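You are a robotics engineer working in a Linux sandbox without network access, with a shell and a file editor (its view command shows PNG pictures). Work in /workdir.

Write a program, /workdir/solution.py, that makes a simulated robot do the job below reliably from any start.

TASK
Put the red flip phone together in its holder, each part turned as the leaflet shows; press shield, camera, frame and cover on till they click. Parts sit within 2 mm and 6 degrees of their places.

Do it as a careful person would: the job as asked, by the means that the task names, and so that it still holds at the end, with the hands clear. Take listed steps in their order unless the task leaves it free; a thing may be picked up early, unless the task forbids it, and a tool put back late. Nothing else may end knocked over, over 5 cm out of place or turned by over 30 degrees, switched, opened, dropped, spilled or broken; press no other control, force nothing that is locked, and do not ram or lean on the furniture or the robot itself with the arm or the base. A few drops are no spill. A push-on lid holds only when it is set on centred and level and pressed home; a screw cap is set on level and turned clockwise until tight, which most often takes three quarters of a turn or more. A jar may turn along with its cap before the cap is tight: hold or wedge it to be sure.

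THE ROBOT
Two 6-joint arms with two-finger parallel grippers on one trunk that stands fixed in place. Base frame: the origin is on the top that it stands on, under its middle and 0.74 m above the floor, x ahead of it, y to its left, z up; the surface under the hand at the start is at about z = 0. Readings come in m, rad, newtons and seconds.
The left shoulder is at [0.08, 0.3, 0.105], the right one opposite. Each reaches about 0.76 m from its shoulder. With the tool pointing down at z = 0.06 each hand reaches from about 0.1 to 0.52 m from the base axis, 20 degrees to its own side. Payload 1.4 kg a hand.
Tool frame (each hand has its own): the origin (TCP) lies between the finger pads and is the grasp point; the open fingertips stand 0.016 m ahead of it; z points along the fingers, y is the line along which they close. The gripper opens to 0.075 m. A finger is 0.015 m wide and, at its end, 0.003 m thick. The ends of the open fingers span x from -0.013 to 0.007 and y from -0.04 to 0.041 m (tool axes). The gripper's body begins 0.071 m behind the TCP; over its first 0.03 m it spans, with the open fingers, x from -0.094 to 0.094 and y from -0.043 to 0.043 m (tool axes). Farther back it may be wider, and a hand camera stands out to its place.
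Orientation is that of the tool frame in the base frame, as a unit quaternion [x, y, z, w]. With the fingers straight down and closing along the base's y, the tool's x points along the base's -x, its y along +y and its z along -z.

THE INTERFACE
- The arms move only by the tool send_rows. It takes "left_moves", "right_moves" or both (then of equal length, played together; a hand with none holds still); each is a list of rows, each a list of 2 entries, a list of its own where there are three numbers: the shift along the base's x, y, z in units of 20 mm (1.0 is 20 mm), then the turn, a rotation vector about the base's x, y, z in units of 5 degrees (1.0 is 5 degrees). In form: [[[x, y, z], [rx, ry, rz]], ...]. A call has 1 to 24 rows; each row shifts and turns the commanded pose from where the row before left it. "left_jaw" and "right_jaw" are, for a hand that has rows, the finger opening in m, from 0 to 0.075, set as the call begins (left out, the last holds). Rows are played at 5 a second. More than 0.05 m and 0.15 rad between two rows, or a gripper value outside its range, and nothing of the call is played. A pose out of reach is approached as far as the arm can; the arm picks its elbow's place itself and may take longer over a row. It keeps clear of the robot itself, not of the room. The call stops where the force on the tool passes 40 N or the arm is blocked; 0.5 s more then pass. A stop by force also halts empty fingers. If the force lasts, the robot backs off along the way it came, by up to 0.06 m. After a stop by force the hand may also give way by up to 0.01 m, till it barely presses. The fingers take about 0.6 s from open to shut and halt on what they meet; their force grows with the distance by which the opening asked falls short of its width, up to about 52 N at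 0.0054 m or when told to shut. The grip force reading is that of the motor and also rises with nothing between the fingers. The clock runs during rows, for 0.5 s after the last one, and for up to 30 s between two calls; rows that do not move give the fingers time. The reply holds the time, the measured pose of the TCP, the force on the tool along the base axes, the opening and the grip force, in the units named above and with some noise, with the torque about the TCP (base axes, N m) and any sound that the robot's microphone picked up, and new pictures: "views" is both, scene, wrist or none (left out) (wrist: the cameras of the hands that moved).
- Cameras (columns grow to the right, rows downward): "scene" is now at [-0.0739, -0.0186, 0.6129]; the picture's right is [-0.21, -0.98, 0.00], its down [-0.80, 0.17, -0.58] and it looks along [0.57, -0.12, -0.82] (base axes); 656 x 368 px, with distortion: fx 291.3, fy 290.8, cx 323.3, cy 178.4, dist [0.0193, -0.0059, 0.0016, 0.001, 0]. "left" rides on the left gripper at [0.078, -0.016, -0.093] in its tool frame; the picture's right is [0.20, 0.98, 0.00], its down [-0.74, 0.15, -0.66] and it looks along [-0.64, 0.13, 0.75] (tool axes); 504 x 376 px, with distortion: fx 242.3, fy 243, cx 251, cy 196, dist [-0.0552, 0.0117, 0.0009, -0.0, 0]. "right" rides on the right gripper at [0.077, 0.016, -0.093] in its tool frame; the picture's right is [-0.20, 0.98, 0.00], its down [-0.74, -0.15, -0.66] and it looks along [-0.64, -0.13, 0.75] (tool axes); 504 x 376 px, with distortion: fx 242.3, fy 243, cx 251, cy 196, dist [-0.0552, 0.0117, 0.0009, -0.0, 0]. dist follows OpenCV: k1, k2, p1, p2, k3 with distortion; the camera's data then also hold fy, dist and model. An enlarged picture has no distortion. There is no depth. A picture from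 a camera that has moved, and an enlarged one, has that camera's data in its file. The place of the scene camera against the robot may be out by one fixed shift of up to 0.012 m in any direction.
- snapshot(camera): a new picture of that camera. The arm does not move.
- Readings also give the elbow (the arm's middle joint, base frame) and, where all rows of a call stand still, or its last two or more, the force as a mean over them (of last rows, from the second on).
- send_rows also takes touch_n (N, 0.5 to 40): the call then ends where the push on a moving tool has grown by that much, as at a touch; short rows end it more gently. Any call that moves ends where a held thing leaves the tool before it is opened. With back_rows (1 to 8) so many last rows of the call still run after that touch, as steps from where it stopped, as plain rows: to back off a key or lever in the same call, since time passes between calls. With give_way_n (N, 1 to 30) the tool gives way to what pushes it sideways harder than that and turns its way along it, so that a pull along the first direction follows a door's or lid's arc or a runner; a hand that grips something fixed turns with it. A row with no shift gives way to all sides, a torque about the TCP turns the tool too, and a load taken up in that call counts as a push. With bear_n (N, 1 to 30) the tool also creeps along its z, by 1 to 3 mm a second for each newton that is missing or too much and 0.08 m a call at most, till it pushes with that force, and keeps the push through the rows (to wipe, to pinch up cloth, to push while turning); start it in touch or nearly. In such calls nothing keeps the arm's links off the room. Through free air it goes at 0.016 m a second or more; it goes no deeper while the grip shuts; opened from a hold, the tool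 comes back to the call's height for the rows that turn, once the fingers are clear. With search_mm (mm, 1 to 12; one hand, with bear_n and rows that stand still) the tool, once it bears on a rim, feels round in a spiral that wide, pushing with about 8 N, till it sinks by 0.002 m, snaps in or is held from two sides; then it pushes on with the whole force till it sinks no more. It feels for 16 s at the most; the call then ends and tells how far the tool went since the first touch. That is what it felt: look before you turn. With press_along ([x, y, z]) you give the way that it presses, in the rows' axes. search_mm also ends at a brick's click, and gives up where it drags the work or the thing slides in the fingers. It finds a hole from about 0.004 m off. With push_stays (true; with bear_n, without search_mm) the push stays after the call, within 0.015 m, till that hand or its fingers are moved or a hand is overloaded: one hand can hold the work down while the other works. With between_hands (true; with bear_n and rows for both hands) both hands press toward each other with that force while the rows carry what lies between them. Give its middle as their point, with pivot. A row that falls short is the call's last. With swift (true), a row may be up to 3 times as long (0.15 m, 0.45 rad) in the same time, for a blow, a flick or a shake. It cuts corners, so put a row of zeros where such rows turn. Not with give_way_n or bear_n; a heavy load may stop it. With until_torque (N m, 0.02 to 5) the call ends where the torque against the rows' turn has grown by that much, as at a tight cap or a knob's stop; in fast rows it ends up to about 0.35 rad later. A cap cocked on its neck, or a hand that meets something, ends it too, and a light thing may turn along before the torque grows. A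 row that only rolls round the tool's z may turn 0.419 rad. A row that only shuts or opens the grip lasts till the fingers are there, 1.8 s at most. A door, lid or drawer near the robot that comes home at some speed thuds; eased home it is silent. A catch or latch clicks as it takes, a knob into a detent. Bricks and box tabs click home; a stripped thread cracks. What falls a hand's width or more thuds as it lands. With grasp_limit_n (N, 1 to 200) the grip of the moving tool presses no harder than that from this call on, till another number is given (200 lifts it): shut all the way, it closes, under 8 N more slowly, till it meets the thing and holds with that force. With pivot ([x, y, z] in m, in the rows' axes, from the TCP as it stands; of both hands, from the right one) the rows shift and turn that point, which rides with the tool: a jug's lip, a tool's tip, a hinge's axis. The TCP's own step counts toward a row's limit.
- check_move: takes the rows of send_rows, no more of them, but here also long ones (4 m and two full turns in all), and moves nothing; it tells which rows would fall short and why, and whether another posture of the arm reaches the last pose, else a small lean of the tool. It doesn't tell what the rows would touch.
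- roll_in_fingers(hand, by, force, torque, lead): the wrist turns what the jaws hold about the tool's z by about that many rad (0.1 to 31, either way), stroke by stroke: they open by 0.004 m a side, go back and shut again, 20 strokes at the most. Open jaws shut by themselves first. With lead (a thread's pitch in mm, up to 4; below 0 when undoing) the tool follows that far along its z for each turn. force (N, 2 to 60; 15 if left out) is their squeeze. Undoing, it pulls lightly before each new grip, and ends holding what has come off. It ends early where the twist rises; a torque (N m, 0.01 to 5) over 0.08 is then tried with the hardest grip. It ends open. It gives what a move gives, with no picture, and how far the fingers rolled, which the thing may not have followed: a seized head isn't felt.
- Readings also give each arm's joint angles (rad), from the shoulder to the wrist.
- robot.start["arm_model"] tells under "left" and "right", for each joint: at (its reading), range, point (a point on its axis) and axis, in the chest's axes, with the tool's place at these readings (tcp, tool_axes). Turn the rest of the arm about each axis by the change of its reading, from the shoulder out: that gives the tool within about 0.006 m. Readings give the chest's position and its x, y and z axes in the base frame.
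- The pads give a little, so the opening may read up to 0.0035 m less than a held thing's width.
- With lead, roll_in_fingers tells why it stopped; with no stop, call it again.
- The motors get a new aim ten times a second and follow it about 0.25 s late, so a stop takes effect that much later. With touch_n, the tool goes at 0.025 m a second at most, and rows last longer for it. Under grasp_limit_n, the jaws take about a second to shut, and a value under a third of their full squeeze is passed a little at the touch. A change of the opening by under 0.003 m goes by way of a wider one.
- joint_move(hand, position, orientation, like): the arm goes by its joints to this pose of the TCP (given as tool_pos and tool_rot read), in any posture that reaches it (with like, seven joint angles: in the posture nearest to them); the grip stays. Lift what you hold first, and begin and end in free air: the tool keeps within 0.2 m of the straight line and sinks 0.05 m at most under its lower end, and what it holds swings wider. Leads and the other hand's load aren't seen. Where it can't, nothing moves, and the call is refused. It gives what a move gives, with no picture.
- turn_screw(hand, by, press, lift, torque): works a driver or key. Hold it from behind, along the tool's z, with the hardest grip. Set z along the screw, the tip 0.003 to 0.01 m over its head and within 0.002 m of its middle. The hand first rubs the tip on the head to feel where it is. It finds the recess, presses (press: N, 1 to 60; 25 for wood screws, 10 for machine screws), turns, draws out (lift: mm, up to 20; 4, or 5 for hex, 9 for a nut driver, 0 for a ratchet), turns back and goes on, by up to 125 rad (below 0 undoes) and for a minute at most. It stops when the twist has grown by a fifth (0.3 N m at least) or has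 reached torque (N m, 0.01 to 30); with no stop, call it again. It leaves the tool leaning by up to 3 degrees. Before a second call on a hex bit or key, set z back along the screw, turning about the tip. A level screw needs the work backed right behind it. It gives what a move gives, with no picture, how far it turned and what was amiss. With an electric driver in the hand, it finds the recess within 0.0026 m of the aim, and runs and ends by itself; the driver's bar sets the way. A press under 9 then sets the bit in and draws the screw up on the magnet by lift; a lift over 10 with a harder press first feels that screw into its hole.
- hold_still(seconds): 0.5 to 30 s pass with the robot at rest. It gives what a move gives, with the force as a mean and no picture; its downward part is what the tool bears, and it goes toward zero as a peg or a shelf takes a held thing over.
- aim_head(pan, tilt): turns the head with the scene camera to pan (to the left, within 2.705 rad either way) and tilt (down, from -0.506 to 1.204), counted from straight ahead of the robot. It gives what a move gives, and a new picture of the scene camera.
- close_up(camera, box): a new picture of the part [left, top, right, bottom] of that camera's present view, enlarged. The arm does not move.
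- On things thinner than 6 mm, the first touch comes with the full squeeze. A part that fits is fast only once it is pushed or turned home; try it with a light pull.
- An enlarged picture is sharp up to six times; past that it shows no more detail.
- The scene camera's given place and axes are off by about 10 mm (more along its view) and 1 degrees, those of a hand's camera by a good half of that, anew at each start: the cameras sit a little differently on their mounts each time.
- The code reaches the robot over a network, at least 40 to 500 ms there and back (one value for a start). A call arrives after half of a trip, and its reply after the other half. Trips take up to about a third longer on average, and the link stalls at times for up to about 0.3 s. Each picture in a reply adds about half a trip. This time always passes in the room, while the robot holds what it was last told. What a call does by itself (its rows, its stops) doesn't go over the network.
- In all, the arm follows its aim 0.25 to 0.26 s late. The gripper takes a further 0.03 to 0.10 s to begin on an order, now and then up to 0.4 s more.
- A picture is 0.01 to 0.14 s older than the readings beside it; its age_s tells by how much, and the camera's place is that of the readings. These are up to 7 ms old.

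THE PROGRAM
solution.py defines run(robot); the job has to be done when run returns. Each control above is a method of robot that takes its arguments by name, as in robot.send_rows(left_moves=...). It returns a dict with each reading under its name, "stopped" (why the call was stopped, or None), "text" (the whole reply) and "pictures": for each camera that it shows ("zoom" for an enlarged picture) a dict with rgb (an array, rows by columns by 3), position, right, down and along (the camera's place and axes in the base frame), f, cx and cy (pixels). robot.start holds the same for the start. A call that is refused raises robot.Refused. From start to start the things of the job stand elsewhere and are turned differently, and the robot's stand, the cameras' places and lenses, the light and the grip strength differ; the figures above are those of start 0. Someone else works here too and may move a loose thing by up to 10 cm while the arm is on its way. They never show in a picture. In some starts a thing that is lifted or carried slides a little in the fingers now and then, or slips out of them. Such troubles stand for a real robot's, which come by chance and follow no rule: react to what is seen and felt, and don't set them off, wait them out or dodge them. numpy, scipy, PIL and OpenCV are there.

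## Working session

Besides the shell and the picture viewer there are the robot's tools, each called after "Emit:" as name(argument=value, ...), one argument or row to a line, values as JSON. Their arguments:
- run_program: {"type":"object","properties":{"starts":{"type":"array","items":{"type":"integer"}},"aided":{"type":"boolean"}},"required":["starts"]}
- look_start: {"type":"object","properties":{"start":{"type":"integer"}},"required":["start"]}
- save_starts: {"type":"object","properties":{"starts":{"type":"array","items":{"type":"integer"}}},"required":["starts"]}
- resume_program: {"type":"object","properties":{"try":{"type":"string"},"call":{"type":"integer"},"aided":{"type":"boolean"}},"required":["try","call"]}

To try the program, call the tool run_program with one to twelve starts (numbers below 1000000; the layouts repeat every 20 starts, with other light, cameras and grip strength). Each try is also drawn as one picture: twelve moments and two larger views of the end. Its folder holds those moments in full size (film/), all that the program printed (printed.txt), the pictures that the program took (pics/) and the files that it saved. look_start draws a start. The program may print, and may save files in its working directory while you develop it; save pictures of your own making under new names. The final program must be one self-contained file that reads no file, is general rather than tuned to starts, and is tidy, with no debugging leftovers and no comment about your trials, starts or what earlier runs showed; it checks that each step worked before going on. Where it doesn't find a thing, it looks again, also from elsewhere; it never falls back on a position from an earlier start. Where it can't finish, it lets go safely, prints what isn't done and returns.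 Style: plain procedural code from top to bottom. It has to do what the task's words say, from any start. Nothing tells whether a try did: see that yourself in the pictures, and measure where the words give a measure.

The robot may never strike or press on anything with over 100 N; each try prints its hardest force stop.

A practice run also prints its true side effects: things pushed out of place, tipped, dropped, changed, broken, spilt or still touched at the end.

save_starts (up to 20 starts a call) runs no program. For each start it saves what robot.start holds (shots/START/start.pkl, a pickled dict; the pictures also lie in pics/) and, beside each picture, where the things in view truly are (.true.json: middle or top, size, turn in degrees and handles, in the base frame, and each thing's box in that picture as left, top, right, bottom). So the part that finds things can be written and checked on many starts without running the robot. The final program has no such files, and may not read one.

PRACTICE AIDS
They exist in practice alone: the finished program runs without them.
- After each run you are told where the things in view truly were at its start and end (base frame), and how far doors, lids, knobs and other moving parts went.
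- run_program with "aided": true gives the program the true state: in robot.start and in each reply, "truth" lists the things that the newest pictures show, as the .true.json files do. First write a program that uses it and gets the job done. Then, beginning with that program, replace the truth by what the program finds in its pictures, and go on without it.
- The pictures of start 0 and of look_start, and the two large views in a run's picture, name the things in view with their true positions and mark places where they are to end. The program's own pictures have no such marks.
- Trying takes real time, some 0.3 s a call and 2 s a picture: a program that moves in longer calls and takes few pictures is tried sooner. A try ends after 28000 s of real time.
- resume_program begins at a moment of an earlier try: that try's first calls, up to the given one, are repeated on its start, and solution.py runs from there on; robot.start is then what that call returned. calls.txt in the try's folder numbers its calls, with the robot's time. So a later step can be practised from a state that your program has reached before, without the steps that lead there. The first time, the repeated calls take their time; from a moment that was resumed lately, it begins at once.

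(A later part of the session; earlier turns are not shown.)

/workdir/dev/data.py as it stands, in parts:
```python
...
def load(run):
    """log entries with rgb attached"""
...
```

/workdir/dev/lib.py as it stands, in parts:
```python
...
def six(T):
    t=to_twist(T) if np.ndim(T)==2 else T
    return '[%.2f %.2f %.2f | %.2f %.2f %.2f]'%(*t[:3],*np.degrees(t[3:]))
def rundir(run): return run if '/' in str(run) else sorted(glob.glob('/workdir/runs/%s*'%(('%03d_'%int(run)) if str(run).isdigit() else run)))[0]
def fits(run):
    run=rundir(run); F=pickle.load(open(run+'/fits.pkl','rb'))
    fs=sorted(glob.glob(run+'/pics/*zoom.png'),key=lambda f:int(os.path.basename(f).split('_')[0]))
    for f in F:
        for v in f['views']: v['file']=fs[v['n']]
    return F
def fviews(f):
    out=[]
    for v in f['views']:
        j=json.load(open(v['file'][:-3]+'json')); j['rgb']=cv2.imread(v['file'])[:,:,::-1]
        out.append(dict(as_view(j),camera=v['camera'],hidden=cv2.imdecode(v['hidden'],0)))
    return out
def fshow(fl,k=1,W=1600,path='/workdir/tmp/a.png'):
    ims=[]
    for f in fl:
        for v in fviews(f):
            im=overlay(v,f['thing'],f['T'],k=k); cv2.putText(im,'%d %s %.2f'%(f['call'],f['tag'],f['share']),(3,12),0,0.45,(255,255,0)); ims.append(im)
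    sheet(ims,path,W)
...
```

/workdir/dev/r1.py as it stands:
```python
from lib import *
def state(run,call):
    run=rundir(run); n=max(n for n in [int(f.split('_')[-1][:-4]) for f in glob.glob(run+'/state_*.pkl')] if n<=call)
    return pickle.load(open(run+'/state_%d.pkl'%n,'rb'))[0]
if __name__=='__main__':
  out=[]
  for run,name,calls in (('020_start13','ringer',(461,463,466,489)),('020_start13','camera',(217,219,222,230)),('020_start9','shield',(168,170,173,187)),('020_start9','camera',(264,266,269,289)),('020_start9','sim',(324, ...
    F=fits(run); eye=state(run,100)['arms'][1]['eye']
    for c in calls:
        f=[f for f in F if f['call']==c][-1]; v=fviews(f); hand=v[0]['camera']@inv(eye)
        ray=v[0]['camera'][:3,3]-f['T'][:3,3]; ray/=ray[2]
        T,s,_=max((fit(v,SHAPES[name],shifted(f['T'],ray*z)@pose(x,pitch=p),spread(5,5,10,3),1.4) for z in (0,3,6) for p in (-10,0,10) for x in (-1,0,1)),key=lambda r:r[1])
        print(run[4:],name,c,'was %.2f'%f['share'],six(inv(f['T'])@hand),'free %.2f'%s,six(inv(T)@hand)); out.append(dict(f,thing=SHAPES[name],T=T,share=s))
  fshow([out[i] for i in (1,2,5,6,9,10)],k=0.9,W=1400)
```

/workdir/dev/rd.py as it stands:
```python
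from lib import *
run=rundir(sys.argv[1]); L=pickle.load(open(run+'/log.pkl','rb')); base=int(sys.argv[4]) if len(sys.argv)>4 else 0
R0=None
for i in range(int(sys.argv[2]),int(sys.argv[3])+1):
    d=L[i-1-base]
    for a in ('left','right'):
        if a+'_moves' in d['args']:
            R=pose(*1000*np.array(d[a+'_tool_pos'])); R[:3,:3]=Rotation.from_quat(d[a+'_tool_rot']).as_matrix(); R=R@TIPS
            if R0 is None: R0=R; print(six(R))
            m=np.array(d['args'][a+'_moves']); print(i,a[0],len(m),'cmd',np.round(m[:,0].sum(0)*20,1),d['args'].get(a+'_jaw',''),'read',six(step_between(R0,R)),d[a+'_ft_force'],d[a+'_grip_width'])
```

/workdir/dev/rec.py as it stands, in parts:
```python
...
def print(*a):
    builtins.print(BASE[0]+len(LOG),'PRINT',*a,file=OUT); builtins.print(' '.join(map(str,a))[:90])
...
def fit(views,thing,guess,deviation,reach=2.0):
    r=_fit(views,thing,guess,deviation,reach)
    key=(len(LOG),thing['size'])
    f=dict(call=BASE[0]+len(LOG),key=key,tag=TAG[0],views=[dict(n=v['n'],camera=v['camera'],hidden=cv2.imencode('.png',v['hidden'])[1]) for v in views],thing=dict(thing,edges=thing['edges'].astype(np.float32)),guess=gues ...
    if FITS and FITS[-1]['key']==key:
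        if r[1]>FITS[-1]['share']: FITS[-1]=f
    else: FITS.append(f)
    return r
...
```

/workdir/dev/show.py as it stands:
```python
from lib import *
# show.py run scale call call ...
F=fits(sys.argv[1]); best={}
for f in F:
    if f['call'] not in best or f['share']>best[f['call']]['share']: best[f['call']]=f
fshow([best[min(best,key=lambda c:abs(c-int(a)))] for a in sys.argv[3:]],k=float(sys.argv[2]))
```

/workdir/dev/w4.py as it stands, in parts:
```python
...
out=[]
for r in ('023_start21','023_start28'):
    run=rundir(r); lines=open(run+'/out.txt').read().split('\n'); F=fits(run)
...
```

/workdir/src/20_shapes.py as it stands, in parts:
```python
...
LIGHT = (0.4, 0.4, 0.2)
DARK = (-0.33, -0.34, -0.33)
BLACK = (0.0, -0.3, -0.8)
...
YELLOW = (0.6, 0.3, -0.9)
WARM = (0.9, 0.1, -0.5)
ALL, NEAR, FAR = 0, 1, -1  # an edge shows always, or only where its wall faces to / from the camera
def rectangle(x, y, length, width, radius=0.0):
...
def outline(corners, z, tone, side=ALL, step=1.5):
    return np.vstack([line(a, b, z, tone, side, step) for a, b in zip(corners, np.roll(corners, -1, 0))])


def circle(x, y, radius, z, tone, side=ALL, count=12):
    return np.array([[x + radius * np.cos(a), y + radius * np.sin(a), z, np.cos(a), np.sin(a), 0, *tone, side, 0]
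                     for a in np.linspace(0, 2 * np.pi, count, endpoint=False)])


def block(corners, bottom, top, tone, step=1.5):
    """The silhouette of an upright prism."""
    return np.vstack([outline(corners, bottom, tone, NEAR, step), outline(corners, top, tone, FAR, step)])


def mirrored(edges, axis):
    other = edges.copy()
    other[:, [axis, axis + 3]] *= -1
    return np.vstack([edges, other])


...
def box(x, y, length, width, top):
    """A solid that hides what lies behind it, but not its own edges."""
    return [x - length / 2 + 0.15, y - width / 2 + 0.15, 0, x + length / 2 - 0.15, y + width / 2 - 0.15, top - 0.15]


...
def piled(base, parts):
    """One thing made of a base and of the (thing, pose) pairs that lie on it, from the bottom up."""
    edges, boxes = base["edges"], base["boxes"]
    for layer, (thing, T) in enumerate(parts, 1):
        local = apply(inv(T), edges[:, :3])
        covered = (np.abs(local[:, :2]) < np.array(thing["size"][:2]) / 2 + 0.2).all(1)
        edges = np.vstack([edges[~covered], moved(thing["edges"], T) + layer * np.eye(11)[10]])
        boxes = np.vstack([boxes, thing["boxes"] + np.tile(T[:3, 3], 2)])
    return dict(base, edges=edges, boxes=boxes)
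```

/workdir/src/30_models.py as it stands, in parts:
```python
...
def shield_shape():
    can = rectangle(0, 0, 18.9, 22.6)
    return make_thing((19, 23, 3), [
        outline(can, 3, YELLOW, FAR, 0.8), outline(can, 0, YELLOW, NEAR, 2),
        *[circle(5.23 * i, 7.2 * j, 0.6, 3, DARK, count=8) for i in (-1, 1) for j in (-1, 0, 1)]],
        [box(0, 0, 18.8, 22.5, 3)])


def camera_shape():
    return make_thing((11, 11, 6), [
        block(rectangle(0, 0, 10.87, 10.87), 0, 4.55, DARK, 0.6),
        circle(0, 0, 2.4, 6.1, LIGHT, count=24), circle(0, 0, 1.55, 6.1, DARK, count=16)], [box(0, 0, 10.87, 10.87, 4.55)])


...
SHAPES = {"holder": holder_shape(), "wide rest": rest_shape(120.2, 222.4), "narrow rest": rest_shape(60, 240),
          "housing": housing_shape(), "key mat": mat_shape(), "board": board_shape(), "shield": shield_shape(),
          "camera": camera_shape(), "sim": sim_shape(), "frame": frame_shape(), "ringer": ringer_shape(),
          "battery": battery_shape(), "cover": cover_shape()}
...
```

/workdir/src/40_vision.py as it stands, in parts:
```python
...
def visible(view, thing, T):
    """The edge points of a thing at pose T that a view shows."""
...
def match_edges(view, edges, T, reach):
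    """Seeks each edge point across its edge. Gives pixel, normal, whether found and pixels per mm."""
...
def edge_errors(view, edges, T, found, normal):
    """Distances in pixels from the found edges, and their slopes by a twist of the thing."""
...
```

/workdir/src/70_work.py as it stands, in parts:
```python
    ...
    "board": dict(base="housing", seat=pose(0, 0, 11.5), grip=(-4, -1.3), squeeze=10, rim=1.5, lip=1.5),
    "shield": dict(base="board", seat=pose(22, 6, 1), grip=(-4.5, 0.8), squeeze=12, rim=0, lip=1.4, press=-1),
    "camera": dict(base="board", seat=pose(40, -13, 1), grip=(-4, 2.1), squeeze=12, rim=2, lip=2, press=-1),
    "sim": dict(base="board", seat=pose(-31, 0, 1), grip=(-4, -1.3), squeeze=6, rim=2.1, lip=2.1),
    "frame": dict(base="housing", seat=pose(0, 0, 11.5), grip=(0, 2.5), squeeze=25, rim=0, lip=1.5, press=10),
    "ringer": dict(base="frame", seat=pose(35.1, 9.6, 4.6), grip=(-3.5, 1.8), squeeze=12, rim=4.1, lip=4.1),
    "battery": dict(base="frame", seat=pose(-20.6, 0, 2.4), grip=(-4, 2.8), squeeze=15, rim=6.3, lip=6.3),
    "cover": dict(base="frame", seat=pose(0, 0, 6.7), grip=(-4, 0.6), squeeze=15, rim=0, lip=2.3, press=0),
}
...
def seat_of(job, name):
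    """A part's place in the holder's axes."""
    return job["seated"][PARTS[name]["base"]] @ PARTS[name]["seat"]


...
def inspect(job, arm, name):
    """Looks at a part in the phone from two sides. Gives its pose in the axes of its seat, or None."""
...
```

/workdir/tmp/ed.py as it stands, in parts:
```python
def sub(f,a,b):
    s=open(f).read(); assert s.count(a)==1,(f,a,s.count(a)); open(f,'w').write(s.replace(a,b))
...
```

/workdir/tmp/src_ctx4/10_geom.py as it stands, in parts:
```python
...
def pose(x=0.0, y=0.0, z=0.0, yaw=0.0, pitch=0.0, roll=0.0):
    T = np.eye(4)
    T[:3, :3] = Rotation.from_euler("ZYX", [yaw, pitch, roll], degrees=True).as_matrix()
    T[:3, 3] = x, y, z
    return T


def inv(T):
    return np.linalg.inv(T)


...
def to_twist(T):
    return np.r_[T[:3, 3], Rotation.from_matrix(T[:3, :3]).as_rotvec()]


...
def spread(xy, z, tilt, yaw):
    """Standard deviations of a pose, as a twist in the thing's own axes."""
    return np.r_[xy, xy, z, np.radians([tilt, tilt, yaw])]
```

```bash
cd /workdir/dev && python3 - <<'E'
from lib import *
L=pickle.load(open('/workdir/runs/023_start24/log.pkl','rb')); d=L[510]; print([k for k in d if not k.startswith(('left','right'))], d.get('heard'))
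E
python3 rd.py 023_start36 207 215; python3 rd.py 023_start24 505 514; grep -E "^(50[5-9]|51[0-9]|52[0-3]) " ../runs/023_start24/out.txt | cut -c1-110; grep -E "^(20[7-9]|21[0-9]|22[0-3]) " ../runs/023_start36/out.txt | cut -c1-110
```

```text
['stopped', 'text', 'clock', 'chest position', 'chest axes', 'head pan, tilt', 'heard', 'pictures', 'call', 'args', 'tag'] pop, pop
[342.03 86.72 29.01 | 0.80 -10.78 0.46]
207 r 11 cmd [-0.2 -0.1 -0.5]  read [0.00 0.00 0.00 | 0.00 0.00 0.00] [-2.5, -2.7, -2.1] 0.0223
210 r 11 cmd [-0.9 -0.5 -3.8]  read [-0.60 -0.16 -2.71 | 0.16 0.35 -0.44] [1.7, 3.4, 5.1] 0.0223
213 r 3 cmd [0. 0. 0.] 0.029 read [-0.36 1.00 -1.60 | 0.38 0.23 -0.42] [0.1, 0.2, 0.5] 0.0293
214 r 6 cmd [ 0.   0.  31.6]  read [1.20 2.70 29.71 | 0.73 -0.35 -0.39] [-6.2, -8.1, -3.0] 0.0293
215 r 13 cmd [ 2.3 -3.1 -2.7] 0.075 read [4.46 -1.63 25.58 | -2.88 0.18 58.37] [-5.5, -7.9, -1.9] 0.0748
[373.20 39.19 29.38 | 0.92 -6.42 3.33]
505 r 11 cmd [ 0.2 -0.6 -9.5]  read [0.00 0.00 0.00 | 0.00 0.00 0.00] [-0.2, -0.3, -0.7] 0.051
508 r 11 cmd [-0.1  0.2 -1.2]  read [-0.86 -0.06 -1.30 | -0.58 0.56 -0.14] [5.2, 5.2, 5.2] 0.051
511 r 3 cmd [0. 0. 0.] 0.058 read [-1.06 1.04 -4.10 | -0.58 0.21 -0.03] [7.3, 7.1, 1.4] 0.058
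512 r 6 cmd [ 0.   0.  33.7]  read [2.29 3.67 34.00 | 0.25 -0.68 0.01] [-6.5, -7.9, -2.5] 0.058
513 r 12 cmd [-4.3 -2.8 -7.4] 0.075 read [-0.99 -5.51 23.34 | -4.57 -2.46 59.21] [4.8, 7.2, 1.6] 0.075
506 raw 0.63 [0.44 -0.15 2.69 | -0.45 -3.36 -0.24] 51.00
507 set 0.00 [0.37 -0.20 1.15 | 0.62 -0.79 0.47] 0.64 Fz-1 s0.91
508    ! send_rows ['heard: snap']
509 raw 0.62 [0.40 -0.12 2.81 | -0.27 -2.48 -0.25] 51.00
510 set 0.00 [-0.06 -0.24 0.03 | -0.04 -1.17 0.15] 0.38 Fz5 s0.88
511    ! send_rows ['heard: pop, pop']
518 result 0.62 [0.22 -0.57 0.68 | 0.12 -0.28 0.40] 0.94
518 == done frame wall 1224 cpu 101 sim 808.0
520 on rest 1.00 [0.02 0.00 -0.00 | 0.00 0.00 -0.00] 0.80
520 grasp right 0.00 [-3.50 0.00 1.80 | 0.00 -10.00 0.00]
521 pick 12.80 [9.57 1.93 -23.98 | -3.15 -2.13 4.04] Fz1 s1.00
523 pick 12.80 [0.09 0.70 -5.88 | -0.64 -0.61 -0.21] Fz2 s1.00
208 raw 0.88 [-5.02 0.37 0.81 | 0.32 -10.87 0.56] 22.30
208 held 0.88 [-3.61 0.04 -0.53 | 0.32 -10.87 0.56]
209 set 0.58 [2.05 1.28 4.07 | 0.43 -0.54 0.35] 2.12 Fz-2 s0.79
210    ! send_rows ['heard: snap']
211 raw 0.87 [-5.03 0.38 0.82 | 0.33 -10.90 0.58] 22.30
211 held 0.87 [-3.61 0.05 -0.53 | 0.33 -10.90 0.58]
212 set 0.59 [0.27 0.11 0.22 | 0.25 -0.01 -0.02] 0.27 Fz5 s0.81
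213    ! send_rows ['heard: pop']
220 result 0.85 [0.10 0.18 1.08 | -0.12 2.16 -1.34] 0.40
220 == done shield wall 542 cpu 45 sim 370.2
223 on rest 1.00 [0.08 0.02 -0.00 | -0.00 0.00 -0.30] 1.00
223 grasp right 0.00 [-4.00 0.00 2.10 | 0.00 -8.00 0.00]
```

```bash
cd /workdir && for s in 2 9 15 21 23 24 28 30 36; do echo "-- $s"; awk '/ result /{r=r"\n   "$1" "$3" "$4" "$5" "$6" "$8" "$9" "$10} / nudge /{r=r" N"$4" "$5; n++} / slid /{r=r" ->"$4" "$5} / press /{r=r" P"$3} /== done|FAILED/{if(n>0 && n<9) print $4 r; r=""; n=0}' runs/023_start$s/out.txt; done | cut -c1-110
```

```text
-- 2
sim
   330 1.00 [-0.35 -0.06 0.66 -0.92 1.22 -0.12] N[4.51 0.80 ->[2.50 -1.13
   345 0.96 [0.37 -0.35 0.53 -0.70 0.99 -0.13]
-- 9
frame
   407 0.63 [-0.16 0.33 -0.49 -0.22 -0.27 -0.89] P0.00
   432 0.63 [0.51 0.93 -0.44 -0.01 -0.16 -1.32] N[-6.52 -7.42 ->[-0.77 -1.09
   445 0.64 [-0.46 0.16 -0.41 0.00 -0.17 -1.31] P0.00
   470 0.63 [0.50 0.94 -0.46 0.03 -0.16 -1.32] N[-6.50 -7.43 ->[-0.07 -1.16
   483 0.63 [-0.22 0.30 -0.49 -0.22 -0.32 -1.32] P0.00
   509 0.63 [0.49 0.98 -0.45 0.23 -0.18 -1.31] N[-6.42 -7.46 ->[-0.10 -1.19
   522 0.65 [-0.54 -0.04 -0.45 0.00 -0.18 -1.34]
   594 0.63 [-0.14 0.52 0.02 -0.03 0.55 -0.35]
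ringer
   633 0.77 [-0.44 -0.29 0.74 -0.18 1.51 -0.00] N[5.69 3.72 ->[2.53 1.37
   648 0.82 [0.20 0.28 0.53 -0.12 1.18 0.00]
battery
   685 1.00 [-1.28 -2.43 6.49 -0.40 0.20 -0.13] N[7.28 8.45 ->[0.00 0.00
   693 0.99 [-1.30 -2.43 6.50 -0.41 0.23 -0.13] N[7.30 8.46 ->[0.00 0.00
   701 0.99 [-1.30 -2.44 6.49 -0.41 0.15 -0.12] N[7.30 8.46 ->[0.00 0.00
   708 0.99 [-1.30 -2.47 6.50 -0.49 0.17 -0.15] N[7.30 8.50 ->[0.00 0.00
   715 1.00 [-1.25 -2.41 6.42 -0.41 0.15 -0.10] N[7.25 8.43 ->[0.00 0.00
   723 1.00 [-1.29 -2.42 6.49 -0.37 0.19 -0.11] N[7.29 8.44 ->[0.00 0.00
   730 1.00 [-1.27 -2.44 6.47 -0.41 0.17 -0.09]
   776 0.70 [0.36 0.32 -0.26 -0.07 -1.12 -0.16]
-- 15
board
   170 0.71 [0.08 0.39 0.39 -1.57 0.00 -0.20] N[-1.01 -5.98 ->[-1.43 -2.57
   183 0.84 [0.36 -0.27 -0.19 -0.88 -0.12 -0.10]
-- 21
key
   104 1.00 [-1.78 2.73 2.82 0.59 0.88 -1.37] N[7.78 -9.04 ->[2.74 -4.81
   117 1.00 [-1.20 2.15 2.33 0.06 -0.19 -0.43] N[7.20 -8.25 ->[1.01 -1.81
   130 1.00 [-1.09 2.06 2.35 0.04 -0.19 -0.42] N[7.09 -8.15 ->[0.98 -1.25
   143 1.00 [-0.90 1.89 2.36 0.06 -0.15 -0.45] N[6.90 -7.99 ->[-0.72 -0.98
   156 1.00 [-0.75 1.70 2.45 0.13 -0.10 -0.43] N[6.75 -7.80 ->[-0.82 -0.98
   169 1.00 [-0.72 1.71 2.44 0.10 -0.16 -0.45] N[6.72 -7.81 ->[-0.09 -1.05
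   182 1.00 [-0.61 1.62 2.38 0.09 -0.13 -0.44]
   201 1.00 [-0.29 0.24 0.16 -0.01 -0.13 -0.21]
board
   237 0.85 [0.13 -1.29 0.65 -2.72 -0.20 0.27] N[-1.64 7.39 ->[-0.03 2.21
   250 0.76 [-0.22 -0.11 0.16 -1.24 0.66 -0.35] N[2.92 3.06 ->[0.08 1.40
   263 0.77 [0.35 -0.07 0.07 -1.32 0.33 -0.22]
sim
   470 1.00 [0.28 1.86 0.68 6.38 0.47 0.40] N[-3.70 -7.86 ->[1.29 -4.51
   487 1.00 [0.13 -0.40 -0.04 -0.50 0.77 0.09]
battery
   649 0.56 [3.29 -0.79 -2.23 0.71 -0.59 0.08] N[-9.30 6.80 ->[-2.79 2.04
   662 0.73 [0.27 0.04 -0.30 0.03 -0.26 -0.10]
-- 23
-- 24
board
   184 0.71 [0.48 0.42 0.41 -1.27 0.39 0.10] N[-6.18 -5.87 ->[-2.81 -3.17
   197 0.76 [-0.14 -0.40 -0.18 -0.71 -0.16 0.11]
shield
   271 0.84 [3.79 0.39 0.79 -0.14 8.48 -0.13] N[-9.79 -5.13 ->[-1.26 -0.96
   286 0.85 [3.72 -0.44 0.68 0.15 8.34 1.62] N[-9.72 5.67 ->[-1.32 3.79
   303 0.86 [3.24 0.29 1.19 -0.02 8.40 2.13] N[-9.24 -3.74 ->[-0.92 0.01
   316 0.48 [3.74 -1.04 -0.42 0.23 4.21 2.77] N[-9.74 7.04 ->[-1.95 3.63
   331 0.81 [1.81 0.42 0.73 -0.47 7.46 2.25]
-- 28
frame
   459 0.64 [0.07 -0.11 -0.34 -0.04 -0.45 0.43] P0.00
   482 0.65 [0.72 0.56 -0.19 0.49 -0.11 0.07] N[-6.72 -6.59 ->[-1.11 -0.38
   497 0.63 [0.56 0.33 -0.34 -0.17 -0.52 0.05] P0.00
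   518 0.65 [0.73 0.58 -0.19 0.43 -0.15 0.08] N[-6.73 -6.61 ->[-0.65 -0.05
   533 0.66 [0.64 0.53 -0.24 0.39 -0.05 0.10] P0.00
   553 0.55 [1.55 0.56 -0.05 0.57 0.13 0.15] N[-7.55 -6.62 ->[-0.87 -0.12
   566 0.65 [-0.05 0.51 -0.19 0.46 -0.07 0.03]
   625 0.70 [-0.28 -0.13 -0.32 0.14 -0.15 -0.36] P0.00
   649 0.70 [-0.20 -0.65 -0.35 0.12 -0.18 -0.30] N[2.57 6.76 ->[0.46 1.72
   662 0.71 [-0.21 -0.64 -0.33 0.10 -0.09 -0.31] P0.00
   685 0.70 [-0.19 -0.66 -0.35 0.10 -0.20 -0.31] N[2.45 6.77 ->[0.40 1.32
   698 0.71 [-0.20 -0.64 -0.34 0.07 -0.12 -0.31] P0.00
   722 0.69 [-0.20 -0.65 -0.32 0.13 -0.13 -0.33] N[2.62 6.77 ->[0.20 1.38
   735 0.71 [-0.22 -0.67 -0.29 0.02 -0.07 -0.32]
-- 30
shield
   195 0.91 [-0.01 -0.00 -0.12 0.08 3.03 -0.37] P0.00
   221 0.88 [-0.16 0.04 0.10 -0.09 3.21 -0.44] N[2.10 -0.49 ->[1.10 -1.30
   236 0.88 [-0.20 0.12 0.19 0.03 3.55 -0.51] P0.00
   262 0.88 [-0.23 -0.02 0.22 -0.03 3.48 -0.36] N[3.03 0.31 ->[1.50 -0.73
   277 0.86 [-0.28 -0.01 0.27 0.01 3.60 -0.32] P0.00
   303 0.88 [-0.24 -0.01 0.21 0.09 3.57 -0.30] N[3.16 0.18 ->[1.90 -0.73
   318 0.89 [-0.20 -0.01 0.13 -0.04 3.43 -0.35]
   381 0.89 [-0.14 -0.03 0.12 0.12 3.29 0.10] P0.00
   403 0.92 [-0.01 0.01 -0.12 0.16 3.05 0.13] N[0.14 -0.10 ->[-0.30 -0.27
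   416 0.91 [-0.03 -0.01 -0.06 0.19 3.15 0.16] P0.00
   437 0.90 [-0.03 0.01 -0.07 0.25 3.11 0.22] N[0.36 -0.14 ->[-0.34 0.13
   450 0.91 [-0.02 0.01 -0.07 0.26 3.14 0.19] P0.00
   474 0.90 [-0.01 -0.01 -0.07 0.03 3.17 0.12] N[0.13 0.07 ->[0.40 -0.13
   487 0.91 [-0.00 -0.01 -0.07 0.03 3.08 0.12]
   542 0.90 [-0.05 0.00 -0.08 0.09 3.49 -0.04]
frame
   857 0.58 [-0.78 -0.19 0.64 0.07 0.51 0.01] P0.00
   884 0.57 [-0.63 0.21 0.70 -0.46 0.81 -0.55] N[6.63 -5.33 ->[2.44 -2.04
   901 0.62 [-0.48 -0.09 0.54 -0.06 0.55 -0.70] P0.00
   926 0.64 [-0.46 0.55 0.75 -0.46 1.03 -1.14] N[5.89 -6.97 ->[2.44 -2.54
   939 0.62 [-0.42 0.15 0.68 -0.04 0.90 -1.28] P0.00
   965 0.63 [-0.46 0.52 0.73 -0.45 0.98 -1.22] N[5.87 -6.97 ->[3.27 -2.07
   978 0.65 [-0.47 0.23 0.74 -0.15 0.89 -1.28]
   1075 0.68 [-0.29 -0.36 1.54 0.01 -0.39 0.46] P0.00
   1097 0.67 [-0.08 -0.55 1.54 0.02 -0.43 0.56] N[1.00 6.76 ->[0.54 2.31
   1110 0.69 [0.03 -0.30 1.57 -0.06 -0.32 0.55] P0.00
   1132 0.70 [0.61 -0.93 1.55 0.07 -0.39 0.53] N[-6.61 7.12 ->[-1.11 0.42
   1145 0.70 [-0.45 -0.21 1.52 0.03 -0.44 0.64] P0.00
   1168 0.70 [-0.06 -1.09 1.56 0.06 -0.38 0.54] N[0.72 7.29 ->[1.25 1.11
   1181 0.69 [-0.06 -0.87 1.61 0.07 -0.30 0.47]
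   1223 0.72 [-1.82 0.54 -0.45 0.07 -0.15 -0.34]
ringer
   1281 0.81 [-0.52 -0.47 0.78 -0.08 1.17 -0.00] N[6.52 6.10 ->[1.45 -0.53
   1296 0.82 [-0.12 0.11 0.71 0.02 1.24 0.00] N[1.52 -1.39 ->[0.23 -1.00
   1311 0.83 [-0.16 0.03 0.80 -0.21 1.38 0.00] N[2.14 -0.38 ->[0.83 -0.80
   1328 0.84 [-0.02 0.08 0.65 0.03 1.09 0.00]
cover
   1416 0.95 [-0.45 0.46 -0.61 -0.27 -0.13 0.09] P0.00
   1438 0.95 [-0.11 -0.03 -0.58 -0.35 -0.11 0.45] N[1.39 2.61 ->[1.30 1.07
   1451 0.95 [-0.14 -0.02 -0.61 -0.31 -0.19 0.47] P0.00
   1472 0.95 [-0.13 -0.05 -0.59 -0.35 -0.16 0.47] N[1.63 2.84 ->[0.24 0.60
   1485 0.95 [-0.13 -0.04 -0.61 -0.32 -0.14 0.47] P0.00
   1507 0.95 [-0.14 -0.05 -0.59 -0.29 -0.13 0.47] N[1.80 2.91 ->[0.74 0.27
   1520 0.95 [-0.17 -0.07 -0.55 -0.40 -0.13 0.49]
-- 36
```

```bash
cd /workdir && cp -r src tmp/src_ctx5 && cat tmp/ed.py && python3 - <<'E'
import sys; sys.path.insert(0,'/workdir/tmp')
from ed import *
sub('src/30_models.py','''    can = rectangle(0, 0, 18.9, 22.6)
''','''    can = rectangle(0, 0, 18.55, 22.55)
''')
sub('src/30_models.py','outline(can, 3, YELLOW, FAR, 0.8)','outline(can, 2.94, YELLOW, FAR, 0.8)')
sub('src/30_models.py','circle(5.23 * i, 7.2 * j, 0.6, 3, DARK, count=8)','circle(5 * i, 7 * j, 0.56, 3.18, DARK, count=8)')
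sub('src/30_models.py','[box(0, 0, 18.8, 22.5, 3)]','[box(0, 0, 18.5, 22.5, 2.94)]')
sub('src/30_models.py','block(rectangle(0, 0, 10.87, 10.87), 0, 4.55, DARK, 0.6)','block(rectangle(0, 0, 10.81, 10.81), 0, 4.24, DARK, 0.6)')
sub('src/30_models.py','circle(0, 0, 2.4, 6.1, LIGHT, count=24), circle(0, 0, 1.55, 6.1, DARK, count=16)], [box(0, 0, 10.87, 10.87, 4.55)]','circle(0, 0, 2.39, 5.8, LIGHT, count=24), circle(0, 0, 1.48, 5.8, DARK, count=16)], [box(0, 0, 10.8, 10.8, 4.24)]')
E
cd dev; cat > w7.py <<'E'
from lib import *
R={}
def variant(name,k):
    th=SHAPES[name]; e=th['edges'].copy()
    if k:
        rim=(np.abs(e[:,:2])>np.array(th['size'][:2])/2-0.4).any(1)
        e[rim&(e[:,9]==ALL),9]=FAR; e=e[~(rim&(e[:,9]==NEAR))]
    return dict(th,edges=e)
for run in sorted(glob.glob('/workdir/runs/023_*')):
    lines=open(run+'/out.txt').read().split('\n'); F=fits(run)
    for i,l in enumerate(lines):
        w=l.split()
        if '== done' in l:
            f=[f for f in F if f['call']==int(w[0]) and len(f['views'])==2]
            if not f: continue
            f=f[-1]; name=f['tag']; V=fviews(f)
            if name in ('housing','frame','cover','key mat'): continue
            for k in (0,1):
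                T,s,_=fit(V,variant(name,k),f['T'],spread(5,5,8,3),1); t=to_twist(T)
                R.setdefault((name,k),[]).append([s,*t[:3],*np.degrees(t[3:5])])
mad=lambda a:1.5*np.median(np.abs(a-np.median(a,0)),0)
for n in sorted(R): a=np.array(R[n]); print(n,len(a),np.median(a,0),mad(a))
E
python3 w7.py
```

```text
def sub(f,a,b):
    s=open(f).read(); assert s.count(a)==1,(f,a,s.count(a)); open(f,'w').write(s.replace(a,b))
def func(f,name,new):
    """replace a top-level function"""
    import re
    s=open(f).read(); m=re.search(r'^def %s\(.*?(?=^\n\n\S|\Z)'%name,s,re.S|re.M); assert m,name
    open(f,'w').write(s[:m.start()]+new.strip('\n')+'\n'+s[m.end():] if new.strip() else s[:m.start()]+s[m.end()+2:])
('battery', 0) 5 [ 0.73  0.36  0.03 -0.26  0.02 -1.12] [0.01 0.12 0.19 0.06 0.1  0.59]
('battery', 1) 5 [ 0.95  0.37  0.14 -0.25  0.01 -1.11] [0.04 0.05 0.24 0.03 0.02 0.37]
('board', 0) 10 [ 0.8   0.14  0.07  0.07 -1.02 -0.09] [0.05 0.11 0.48 0.11 0.51 0.28]
('board', 1) 10 [ 0.78  0.14  0.05  0.23 -0.43  0.04] [0.04 0.13 0.38 0.19 0.47 0.23]
('camera', 0) 8 [ 0.93 -0.26 -0.09  0.72 -0.65  0.88] [0.03 0.16 0.02 0.09 0.22 0.38]
('camera', 1) 8 [ 0.93 -0.3  -0.01  0.66  0.17  1.16] [0.08 0.14 0.05 0.07 0.32 0.61]
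('ringer', 0) 5 [ 0.82  0.08 -0.17  0.47  0.06  0.77] [0.04 0.18 0.38 0.27 0.25 0.21]
('ringer', 1) 5 [ 0.82  0.08 -0.17  0.47  0.06  0.77] [0.04 0.18 0.38 0.27 0.25 0.21]
('shield', 0) 10 [ 0.97 -0.02  0.01  0.05  0.03  0.4 ] [0.03 0.11 0.03 0.18 0.17 0.15]
('shield', 1) 10 [ 0.99 -0.02  0.01  0.04  0.03  0.37] [0.01 0.11 0.02 0.17 0.11 0.14]
('sim', 0) 8 [ 0.99  0.15 -0.02  0.3  -0.86  0.79] [0.02 0.06 0.53 0.33 0.23 0.17]
('sim', 1) 8 [ 1.    0.18  0.01  0.25 -0.78  0.82] [0.   0.01 0.53 0.21 0.12 0.21]
```

```bash
cd /workdir && python3 - <<'E'
import sys; sys.path.insert(0,'/workdir/tmp')
from ed import *
sub('src/20_shapes.py','''/ 2 + 0.2).all(1)
''','''/ 2 + 0.2).all(1) & (local[:, 2] > -3)
''')
f='src/70_work.py'
sub(f,'seat=pose(22, 6, 1), grip=(-4.5, 0.8)','seat=pose(22, 6, 1), grip=(-4.5, 1.3)')
sub(f,'seat=pose(40, -13, 1), grip=(-4, 2.1), squeeze=12, rim=2, lip=2','seat=pose(40, -13, 1.6), grip=(-4, 2.8), squeeze=12, rim=1.4, lip=1.4')
sub(f,'grip=(-4, -1.3), squeeze=6','grip=(-4, -1), squeeze=6')
sub(f,'seat=pose(0, 0, 11.5), grip=(0, 2.5), squeeze=25, rim=0, lip=1.5','seat=pose(0, 0, 11.15), grip=(0, 2.5), squeeze=25, rim=0, lip=1.85')
sub(f,'seat=pose(35.1, 9.6, 4.6), grip=(-3.5, 1.8), squeeze=12, rim=4.1, lip=4.1','seat=pose(35.1, 9.6, 5.1), grip=(-3.5, 2.1), squeeze=12, rim=3.9, lip=3.9')
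sub(f,'seat=pose(-20.6, 0, 2.4), grip=(-4, 2.8), squeeze=15, rim=6.3, lip=6.3','seat=pose(-20.4, 0, 2.3), grip=(-4, 2.8), squeeze=15, rim=6.6, lip=6.6')
sub(f,'seat=pose(0, 0, 6.7), grip=(-4, 0.6), squeeze=15, rim=0, lip=2.3','seat=pose(0, 0, 6.55), grip=(-4, 0.9), squeeze=15, rim=0, lip=2.4')
E
cd dev; cat > w8.py <<'E'
from lib import *
import lib
from r1 import state
def replay(run,F,c,job=None):
    job=job or state(run,c-1); arm=job['arms'][job['arm']=='right']
    fs=[[f for f in F if f['call']==k][0] for k in (c-4,c-3,c-1,c)]; name=fs[0]['tag']; Q=list(fs)
    if 'frame' in job['seated']:
        for n in ('frame','ringer','battery'):
            if n in job['seated']: job['seated'][n][2,3]=seat_of(job,n)[2,3]
    def look(arm,thing,guess,margin):
        f=Q.pop(0); v=fviews(f)[0]
        if margin==10: arm['hand']=v['camera']@inv(arm['eye']); arm['holder']=f['T']
        return dict(v,camera=arm['hand']@arm['eye'])
    lib.look=look; lib.travel=lambda *a,**k:None; S=[]; lib.note=lambda w,s,*a,**k:S.append(s)
    off=inspect(job,arm,name)
    return job,off,S[-1],name
if __name__=='__main__':
  for r,calls in (('023_start30',(857,884,901,926,939,1075,1097,1132,1145,1223,1416,1438)),('023_start9',(407,432,445,470,594)),('023_start28',(459,482,553,566,625,649)),('023_start24',(518,)),('023_start39',(528,))):
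    run=rundir(r); F=fits(run); job=None; last=0
    for c in calls:
        old=[f for f in F if f['call']==c][-1]['T']
        try: job,off,s,name=replay(run,F,c,job if c<last+80 else None)
        except IndexError: print(c,'-'); continue
        last=c; print(r[-2:],c,name,six(old),'-> %.2f'%s,six(off),'hous',to_twist(job['seated']['housing'])[[0,1,5]]*[1,1,57])
E
python3 w8.py
```

```text
30 857 frame [-0.78 -0.19 0.64 | 0.07 0.51 0.01] -> 0.48 [-0.68 0.27 0.93 | 0.45 0.95 0.05] hous [6.34 0.54 0.09]
30 884 frame [-0.63 0.21 0.70 | -0.46 0.81 -0.55] -> 0.59 [-1.86 0.55 1.03 | -0.64 0.66 -0.37] hous [ 6.43  0.56 -0.16]
30 901 frame [-0.48 -0.09 0.54 | -0.06 0.55 -0.70] -> 0.62 [-1.78 0.38 0.86 | -0.18 0.48 -0.27] hous [ 6.55  0.43 -0.47]
30 926 frame [-0.46 0.55 0.75 | -0.46 1.03 -1.14] -> 0.59 [-1.84 0.95 1.08 | -0.47 1.26 -0.69] hous [ 6.72  0.5  -0.78]
30 939 frame [-0.42 0.15 0.68 | -0.04 0.90 -1.28] -> 0.57 [-1.96 0.60 1.05 | 0.01 1.21 -0.60] hous [ 6.82  0.45 -0.94]
30 1075 frame [-0.29 -0.36 1.54 | 0.01 -0.39 0.46] -> 0.53 [0.47 -0.04 1.76 | 0.01 -0.23 0.44] hous [ 4.11 -0.56  0.09]
30 1097 frame [-0.08 -0.55 1.54 | 0.02 -0.43 0.56] -> 0.67 [0.69 -0.19 1.88 | 0.06 -0.35 0.56] hous [ 4.03 -0.61  0.11]
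30 1132 frame [0.61 -0.93 1.55 | 0.07 -0.39 0.53] -> 0.70 [1.37 -0.53 1.84 | 0.05 -0.50 0.60] hous [ 4.16 -0.6   0.05]
30 1145 frame [-0.45 -0.21 1.52 | 0.03 -0.44 0.64] -> 0.68 [0.32 0.17 1.89 | 0.05 -0.37 0.57] hous [ 3.99 -0.62  0.13]
30 1223 frame [-1.82 0.54 -0.45 | 0.07 -0.15 -0.34] -> 0.60 [-4.15 0.12 -0.20 | -0.14 -0.68 -0.12] hous [ 4.85  0.09 -0.31]
30 1416 cover [-0.45 0.46 -0.61 | -0.27 -0.13 0.09] -> 0.98 [-0.43 0.08 -0.11 | -0.30 -0.38 -0.07] hous [ 2.19 -0.11 -0.79]
30 1438 cover [-0.11 -0.03 -0.58 | -0.35 -0.11 0.45] -> 0.94 [0.17 0.06 -0.18 | -0.48 -0.08 -0.10] hous [ 2.61 -0.52 -0.41]
t9 407 frame [-0.16 0.33 -0.49 | -0.22 -0.27 -0.89] -> 0.63 [-0.03 -0.15 -0.10 | -0.25 -0.34 -0.71] hous [0.   0.06 0.59]
t9 432 frame [0.51 0.93 -0.44 | -0.01 -0.16 -1.32] -> 0.55 [0.06 -0.15 -0.07 | -0.22 -0.55 -0.59] hous [ 0.69  0.65 -0.03]
t9 445 frame [-0.46 0.16 -0.41 | 0.00 -0.17 -1.31] -> 0.54 [-1.05 0.05 0.02 | -0.02 0.38 -0.14] hous [ 1.66 -0.3  -0.64]
t9 470 frame [0.50 0.94 -0.46 | 0.03 -0.16 -1.32] -> 0.52 [0.13 -0.01 -0.15 | -0.42 -0.44 0.13] hous [ 0.6   0.45 -0.85]
t9 594 frame [-0.14 0.52 0.02 | -0.03 0.55 -0.35] -> 0.60 [-0.01 -0.22 0.58 | 0.07 0.87 0.31] hous [0.45 0.55 0.42]
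28 459 frame [0.07 -0.11 -0.34 | -0.04 -0.45 0.43] -> 0.64 [0.07 -0.05 0.05 | -0.00 -0.49 0.24] hous [-0.18 -0.02  0.83]
28 482 frame [0.72 0.56 -0.19 | 0.49 -0.11 0.07] -> 0.56 [0.73 0.02 0.16 | 0.60 -0.02 0.29] hous [0.51 0.57 0.44]
28 553 frame [1.55 0.56 -0.05 | 0.57 0.13 0.15] -> 0.55 [0.89 -0.03 0.31 | 0.64 -0.05 0.29] hous [0.56 0.57 0.44]
28 566 frame [-0.05 0.51 -0.19 | 0.46 -0.07 0.03] -> 0.56 [-0.06 -0.02 0.19 | 0.54 0.10 0.29] hous [0.51 0.54 0.45]
28 625 frame [-0.28 -0.13 -0.32 | 0.14 -0.15 -0.36] -> 0.69 [0.04 -0.02 -0.03 | 0.06 -0.36 0.15] hous [0.51 0.   0.25]
28 649 frame [-0.20 -0.65 -0.35 | 0.12 -0.18 -0.30] -> 0.70 [0.09 -0.08 -0.05 | 0.08 -0.34 0.28] hous [ 0.59 -0.45  0.22]
24 518 frame [0.22 -0.57 0.68 | 0.12 -0.28 0.40] -> 0.62 [0.16 -0.23 1.10 | 0.02 -0.22 0.26] hous [-0.23 -0.18  0.12]
39 528 frame [0.06 -0.13 -0.45 | -0.18 -0.21 -0.50] -> 0.63 [0.00 -0.13 -0.02 | -0.32 -0.19 -0.22] hous [-0.3   0.62  0.04]
```

```bash
cd /workdir/dev; python3 - <<'E'
from lib import *
for run in sorted(glob.glob('/workdir/runs/023_*')):
    o=[];last=None
    for n in sorted(int(f.split('_')[-1][:-4]) for f in glob.glob(run+'/state_*.pkl')):
        j,name,_=pickle.load(open(run+'/state_%d.pkl'%n,'rb'))
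        if 'housing' in j['seated']:
            x=j['seated']['housing'][0,3]
            if last is None or abs(x-last)>0.5: o.append('%d%s %.1f'%(n,name[:2],x)); last=x
    print(run[-2:],' | '.join(o)[:400])
E
python3 show.py 023_start30 0.75 700 800 853 856 880 883 1219 1222
```

```text
15 94ke 0.5
t2 92ke 0.3 | 187sh -0.3 | 345fr 0.6
21 77ke -0.2 | 195ke 0.6 | 323sh -0.0 | 411ca -0.8 | 487fr -0.2 | 726co 0.5
23 63ke 0.3 | 184sh -0.4 | 356fr 0.1
24 62ke -0.2 | 265sh 0.6 | 331ca -0.2
28 69ke -0.3 | 275ca -1.0 | 297si -0.3 | 584fr 0.6 | 792fr 5.4
30 73ke 0.2 | 375sh -0.7 | 509sh 0.5 | 536sh -2.3 | 608ca -0.3 | 693si 1.9 | 851fr 5.1 | 1217fr 2.4 | 1602co 6.9
36 89ke -0.3 | 267ca -0.8
39 89ke -0.4 | 285sh 0.1 | 368ca -1.0 | 390si -0.5 | 682ri 0.3 | 690ba 1.8 | 742ba 4.1 | 761co 5.3 | 787co 4.6
t9 62ke -0.2 | 165bo 0.4 | 281ca -0.7 | 287si 0.1 | 588fr 0.8 | 770ba 0.2 | 811co -0.4
```

View /workdir/tmp/a.png

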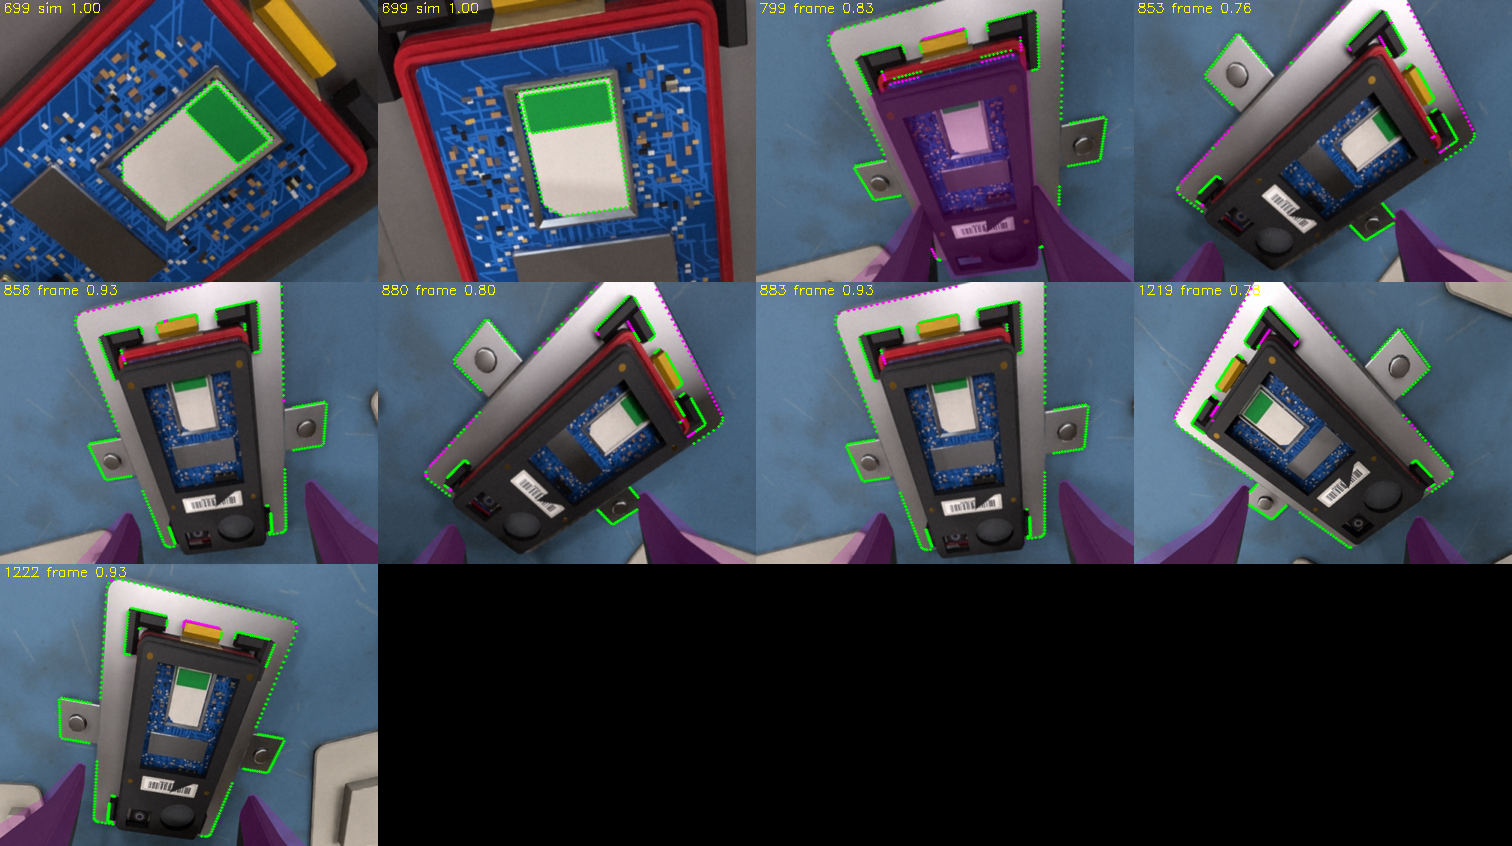

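```bash
cd /workdir/dev; python3 - <<'E'
from lib import *
for run in sorted(glob.glob('/workdir/runs/023_*')):
    F=fits(run); o=[]; n=0
    for f in F:
        if len(f['info'])>1:
            n+=1
            if np.abs(f['info'][0,:2]).max()>1.15 and f['call']<1300: o.append('%d%s %.1f,%.1f r%.0f s%.2f'%(f['call'],f['tag'][:2],*f['info'][0,:2],f['reach'],f['share']))
    print(run[-2:],n,' | '.join(o)[:500])
F=fits('023_start30')
print([(f['call'],round(-f['info'][0,0],1),round(f['share'],2)) for f in F if len(f['info'])>1 and 655<f['call']<850 and abs(f['info'][0,0])>0.25].__repr__().replace('np.float64','').replace('(','').replace('))',';').replace(')',''))
E
```

```text
15 57 
t2 60 341si -1.3,0.0 r2 s0.74
21 141 466si -0.0,1.4 r6 s0.76
23 72 
24 145 223sh -1.3,0.0 r2 s0.77
28 172 587fr -1.7,-0.0 r6 s0.64 | 756fr -1.2,-0.1 r2 s0.88 | 768fr -1.9,-0.1 r2 s0.82
30 361 343sh -0.4,1.8 r6 s0.47 | 344sh -0.4,1.8 r6 s0.49 | 347sh 0.0,-1.4 r6 s0.55 | 348sh 0.0,-1.4 r6 s0.58 | 351sh 2.6,-0.2 r2 s0.77 | 523sh 3.1,0.3 r6 s0.65 | 564ca -1.4,-0.3 r6 s0.79 | 759fr 2.0,0.1 r2 s0.87 | 773fr -1.2,0.1 r2 s0.89 | 790fr 2.3,-0.3 r2 s0.85 | 796fr 2.3,-0.2 r2 s0.84 | 817fr 1.7,0.0 r2 s0.87 | 846fr 1.5,-0.1 r2 s0.84 | 1001fr 1.7,1.1 r2 s0.83 | 1037fr 2.5,-0.2 r6 s0.84 | 1043fr 2.5,-0.2 r6 s0.86 | 1195fr 2.8,0.3 r6 s0.83
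36 68 
39 147 709ba -2.0,1.3 r6 s0.66 | 747ba -0.6,1.3 r2 s0.70
t9 169 676ba 1.2,0.2 r2 s0.75
[658, 0.6, 0.74;, 661, 0.9, 0.74;, 664, 0.3, 0.77;, 695, 0.3, 0.74;, 753, 0.3, 0.89;, 759, -2.0, 0.87;, 764, 1.0, 0.9;, 773, 1.2, 0.89;, 790, -2.3, 0.85;, 796, -2.3, 0.84;, 817, -1.7, 0.87;, 846, -1.5, 0.84;]
```

```bash
cd /workdir/dev; cat > w9.py <<'E'
from lib import *
window = (0, 0.3, 0.8)
groups=dict(out_near=outline(rectangle(0,0,106,52,3.5),0,BLACK,NEAR),out_far=outline(rectangle(0,0,106,52,3.5),6.7,BLACK,FAR),label=outline(rectangle(14.05, 0, 9.15, 30.3), 9.2, LIGHT),
 screws=np.vstack([mirrored(circle(x, 21.1, 1.31, 9.2, WARM), 1) for x in (14.03, -47.16)]),
 win_near=outline(rectangle(-20.6, 0, 51.7, 34.9),9,window,NEAR),win_far=outline(rectangle(-20.6, 0, 51.7, 34.9),2.3,window,FAR),
 cam=block(rectangle(39.9, -12.7, 13.5, 13.5), 9, 4.9, window),rec_top=circle(35.1, 9.6, 10.5, 9, DARK, FAR, 32),rec_bot=circle(35.1, 9.6, 10.5, 4.9, LIGHT, FAR, 32))
R={}; out=[]
for run in sorted(glob.glob('/workdir/runs/023_*')):
    F=[f for f in fits(run) if f['thing']['size']==(106,52,9) and f['share']>0.5]
    for kind,fs in (('seat',[f for f in F if len(f['views'])==2][:2]),('lying',F[1:4]),('held',[f for f in F if f['dev'][0]==1][1:4])):
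        if fs and run[-2:] in('21',): out.append(fs[0])
        for f in fs:
            for v in fviews(f):
                for g,e in groups.items():
                    e=visible(v,dict(SHAPES['frame'],edges=e),f['T'])
                    if len(e):
                        uv,n,ok,sc=match_edges(v,e,f['T'],1.0); err,_=edge_errors(v,e,f['T'],uv,n)
                        R.setdefault((kind,g),[]).append([len(e),ok.mean(),(ok&(np.abs(err)<np.maximum(0.2*sc,1))).mean(),np.median((err/sc)[ok]) if ok.any() else 0])
for k in sorted(R): print(k,np.median(R[k],0))
fshow(out,k=0.9,W=1850)
E
python3 w9.py
```

```text
('held', 'cam') [26.    0.88  0.88 -0.04]
('held', 'label') [52.    0.9   0.88  0.03]
('held', 'out_far') [147.     0.99   0.74  -0.01]
('held', 'out_near') [32.    0.97  0.94  0.04]
('held', 'rec_bot') [13.    0.85  0.85  0.01]
('held', 'rec_top') [17.    1.    1.   -0.02]
('held', 'screws') [48.    1.    0.94 -0.03]
('held', 'win_far') [91.    0.56  0.26  0.07]
('held', 'win_near') [23.    0.56  0.   -0.87]
('lying', 'cam') [26.    0.67  0.49  0.03]
('lying', 'label') [52.    0.9   0.88  0.01]
('lying', 'out_far') [174.     1.     0.95  -0.01]
('lying', 'out_near') [32.    1.    1.    0.03]
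('lying', 'rec_bot') [11.5   0.91  0.91  0.07]
('lying', 'rec_top') [18.    1.    1.    0.02]
('lying', 'screws') [48.    1.    0.98 -0.05]
('lying', 'win_far') [87.    0.71  0.21  0.18]
('lying', 'win_near') [23.    0.61  0.52  0.03]
('seat', 'cam') [30.5   0.26  0.08 -0.41]
('seat', 'label') [52.    0.9   0.88  0.04]
('seat', 'out_far') [155.5    0.86   0.71  -0.02]
('seat', 'out_near') [50.    0.91  0.88  0.02]
('seat', 'rec_bot') [11.5   0.92  0.86 -0.02]
('seat', 'rec_top') [17.    1.    1.   -0.07]
('seat', 'screws') [48.    1.    0.91 -0.06]
('seat', 'win_far') [80.    0.81  0.22 -0.03]
('seat', 'win_near') [34.    0.56  0.31 -0.06]
```

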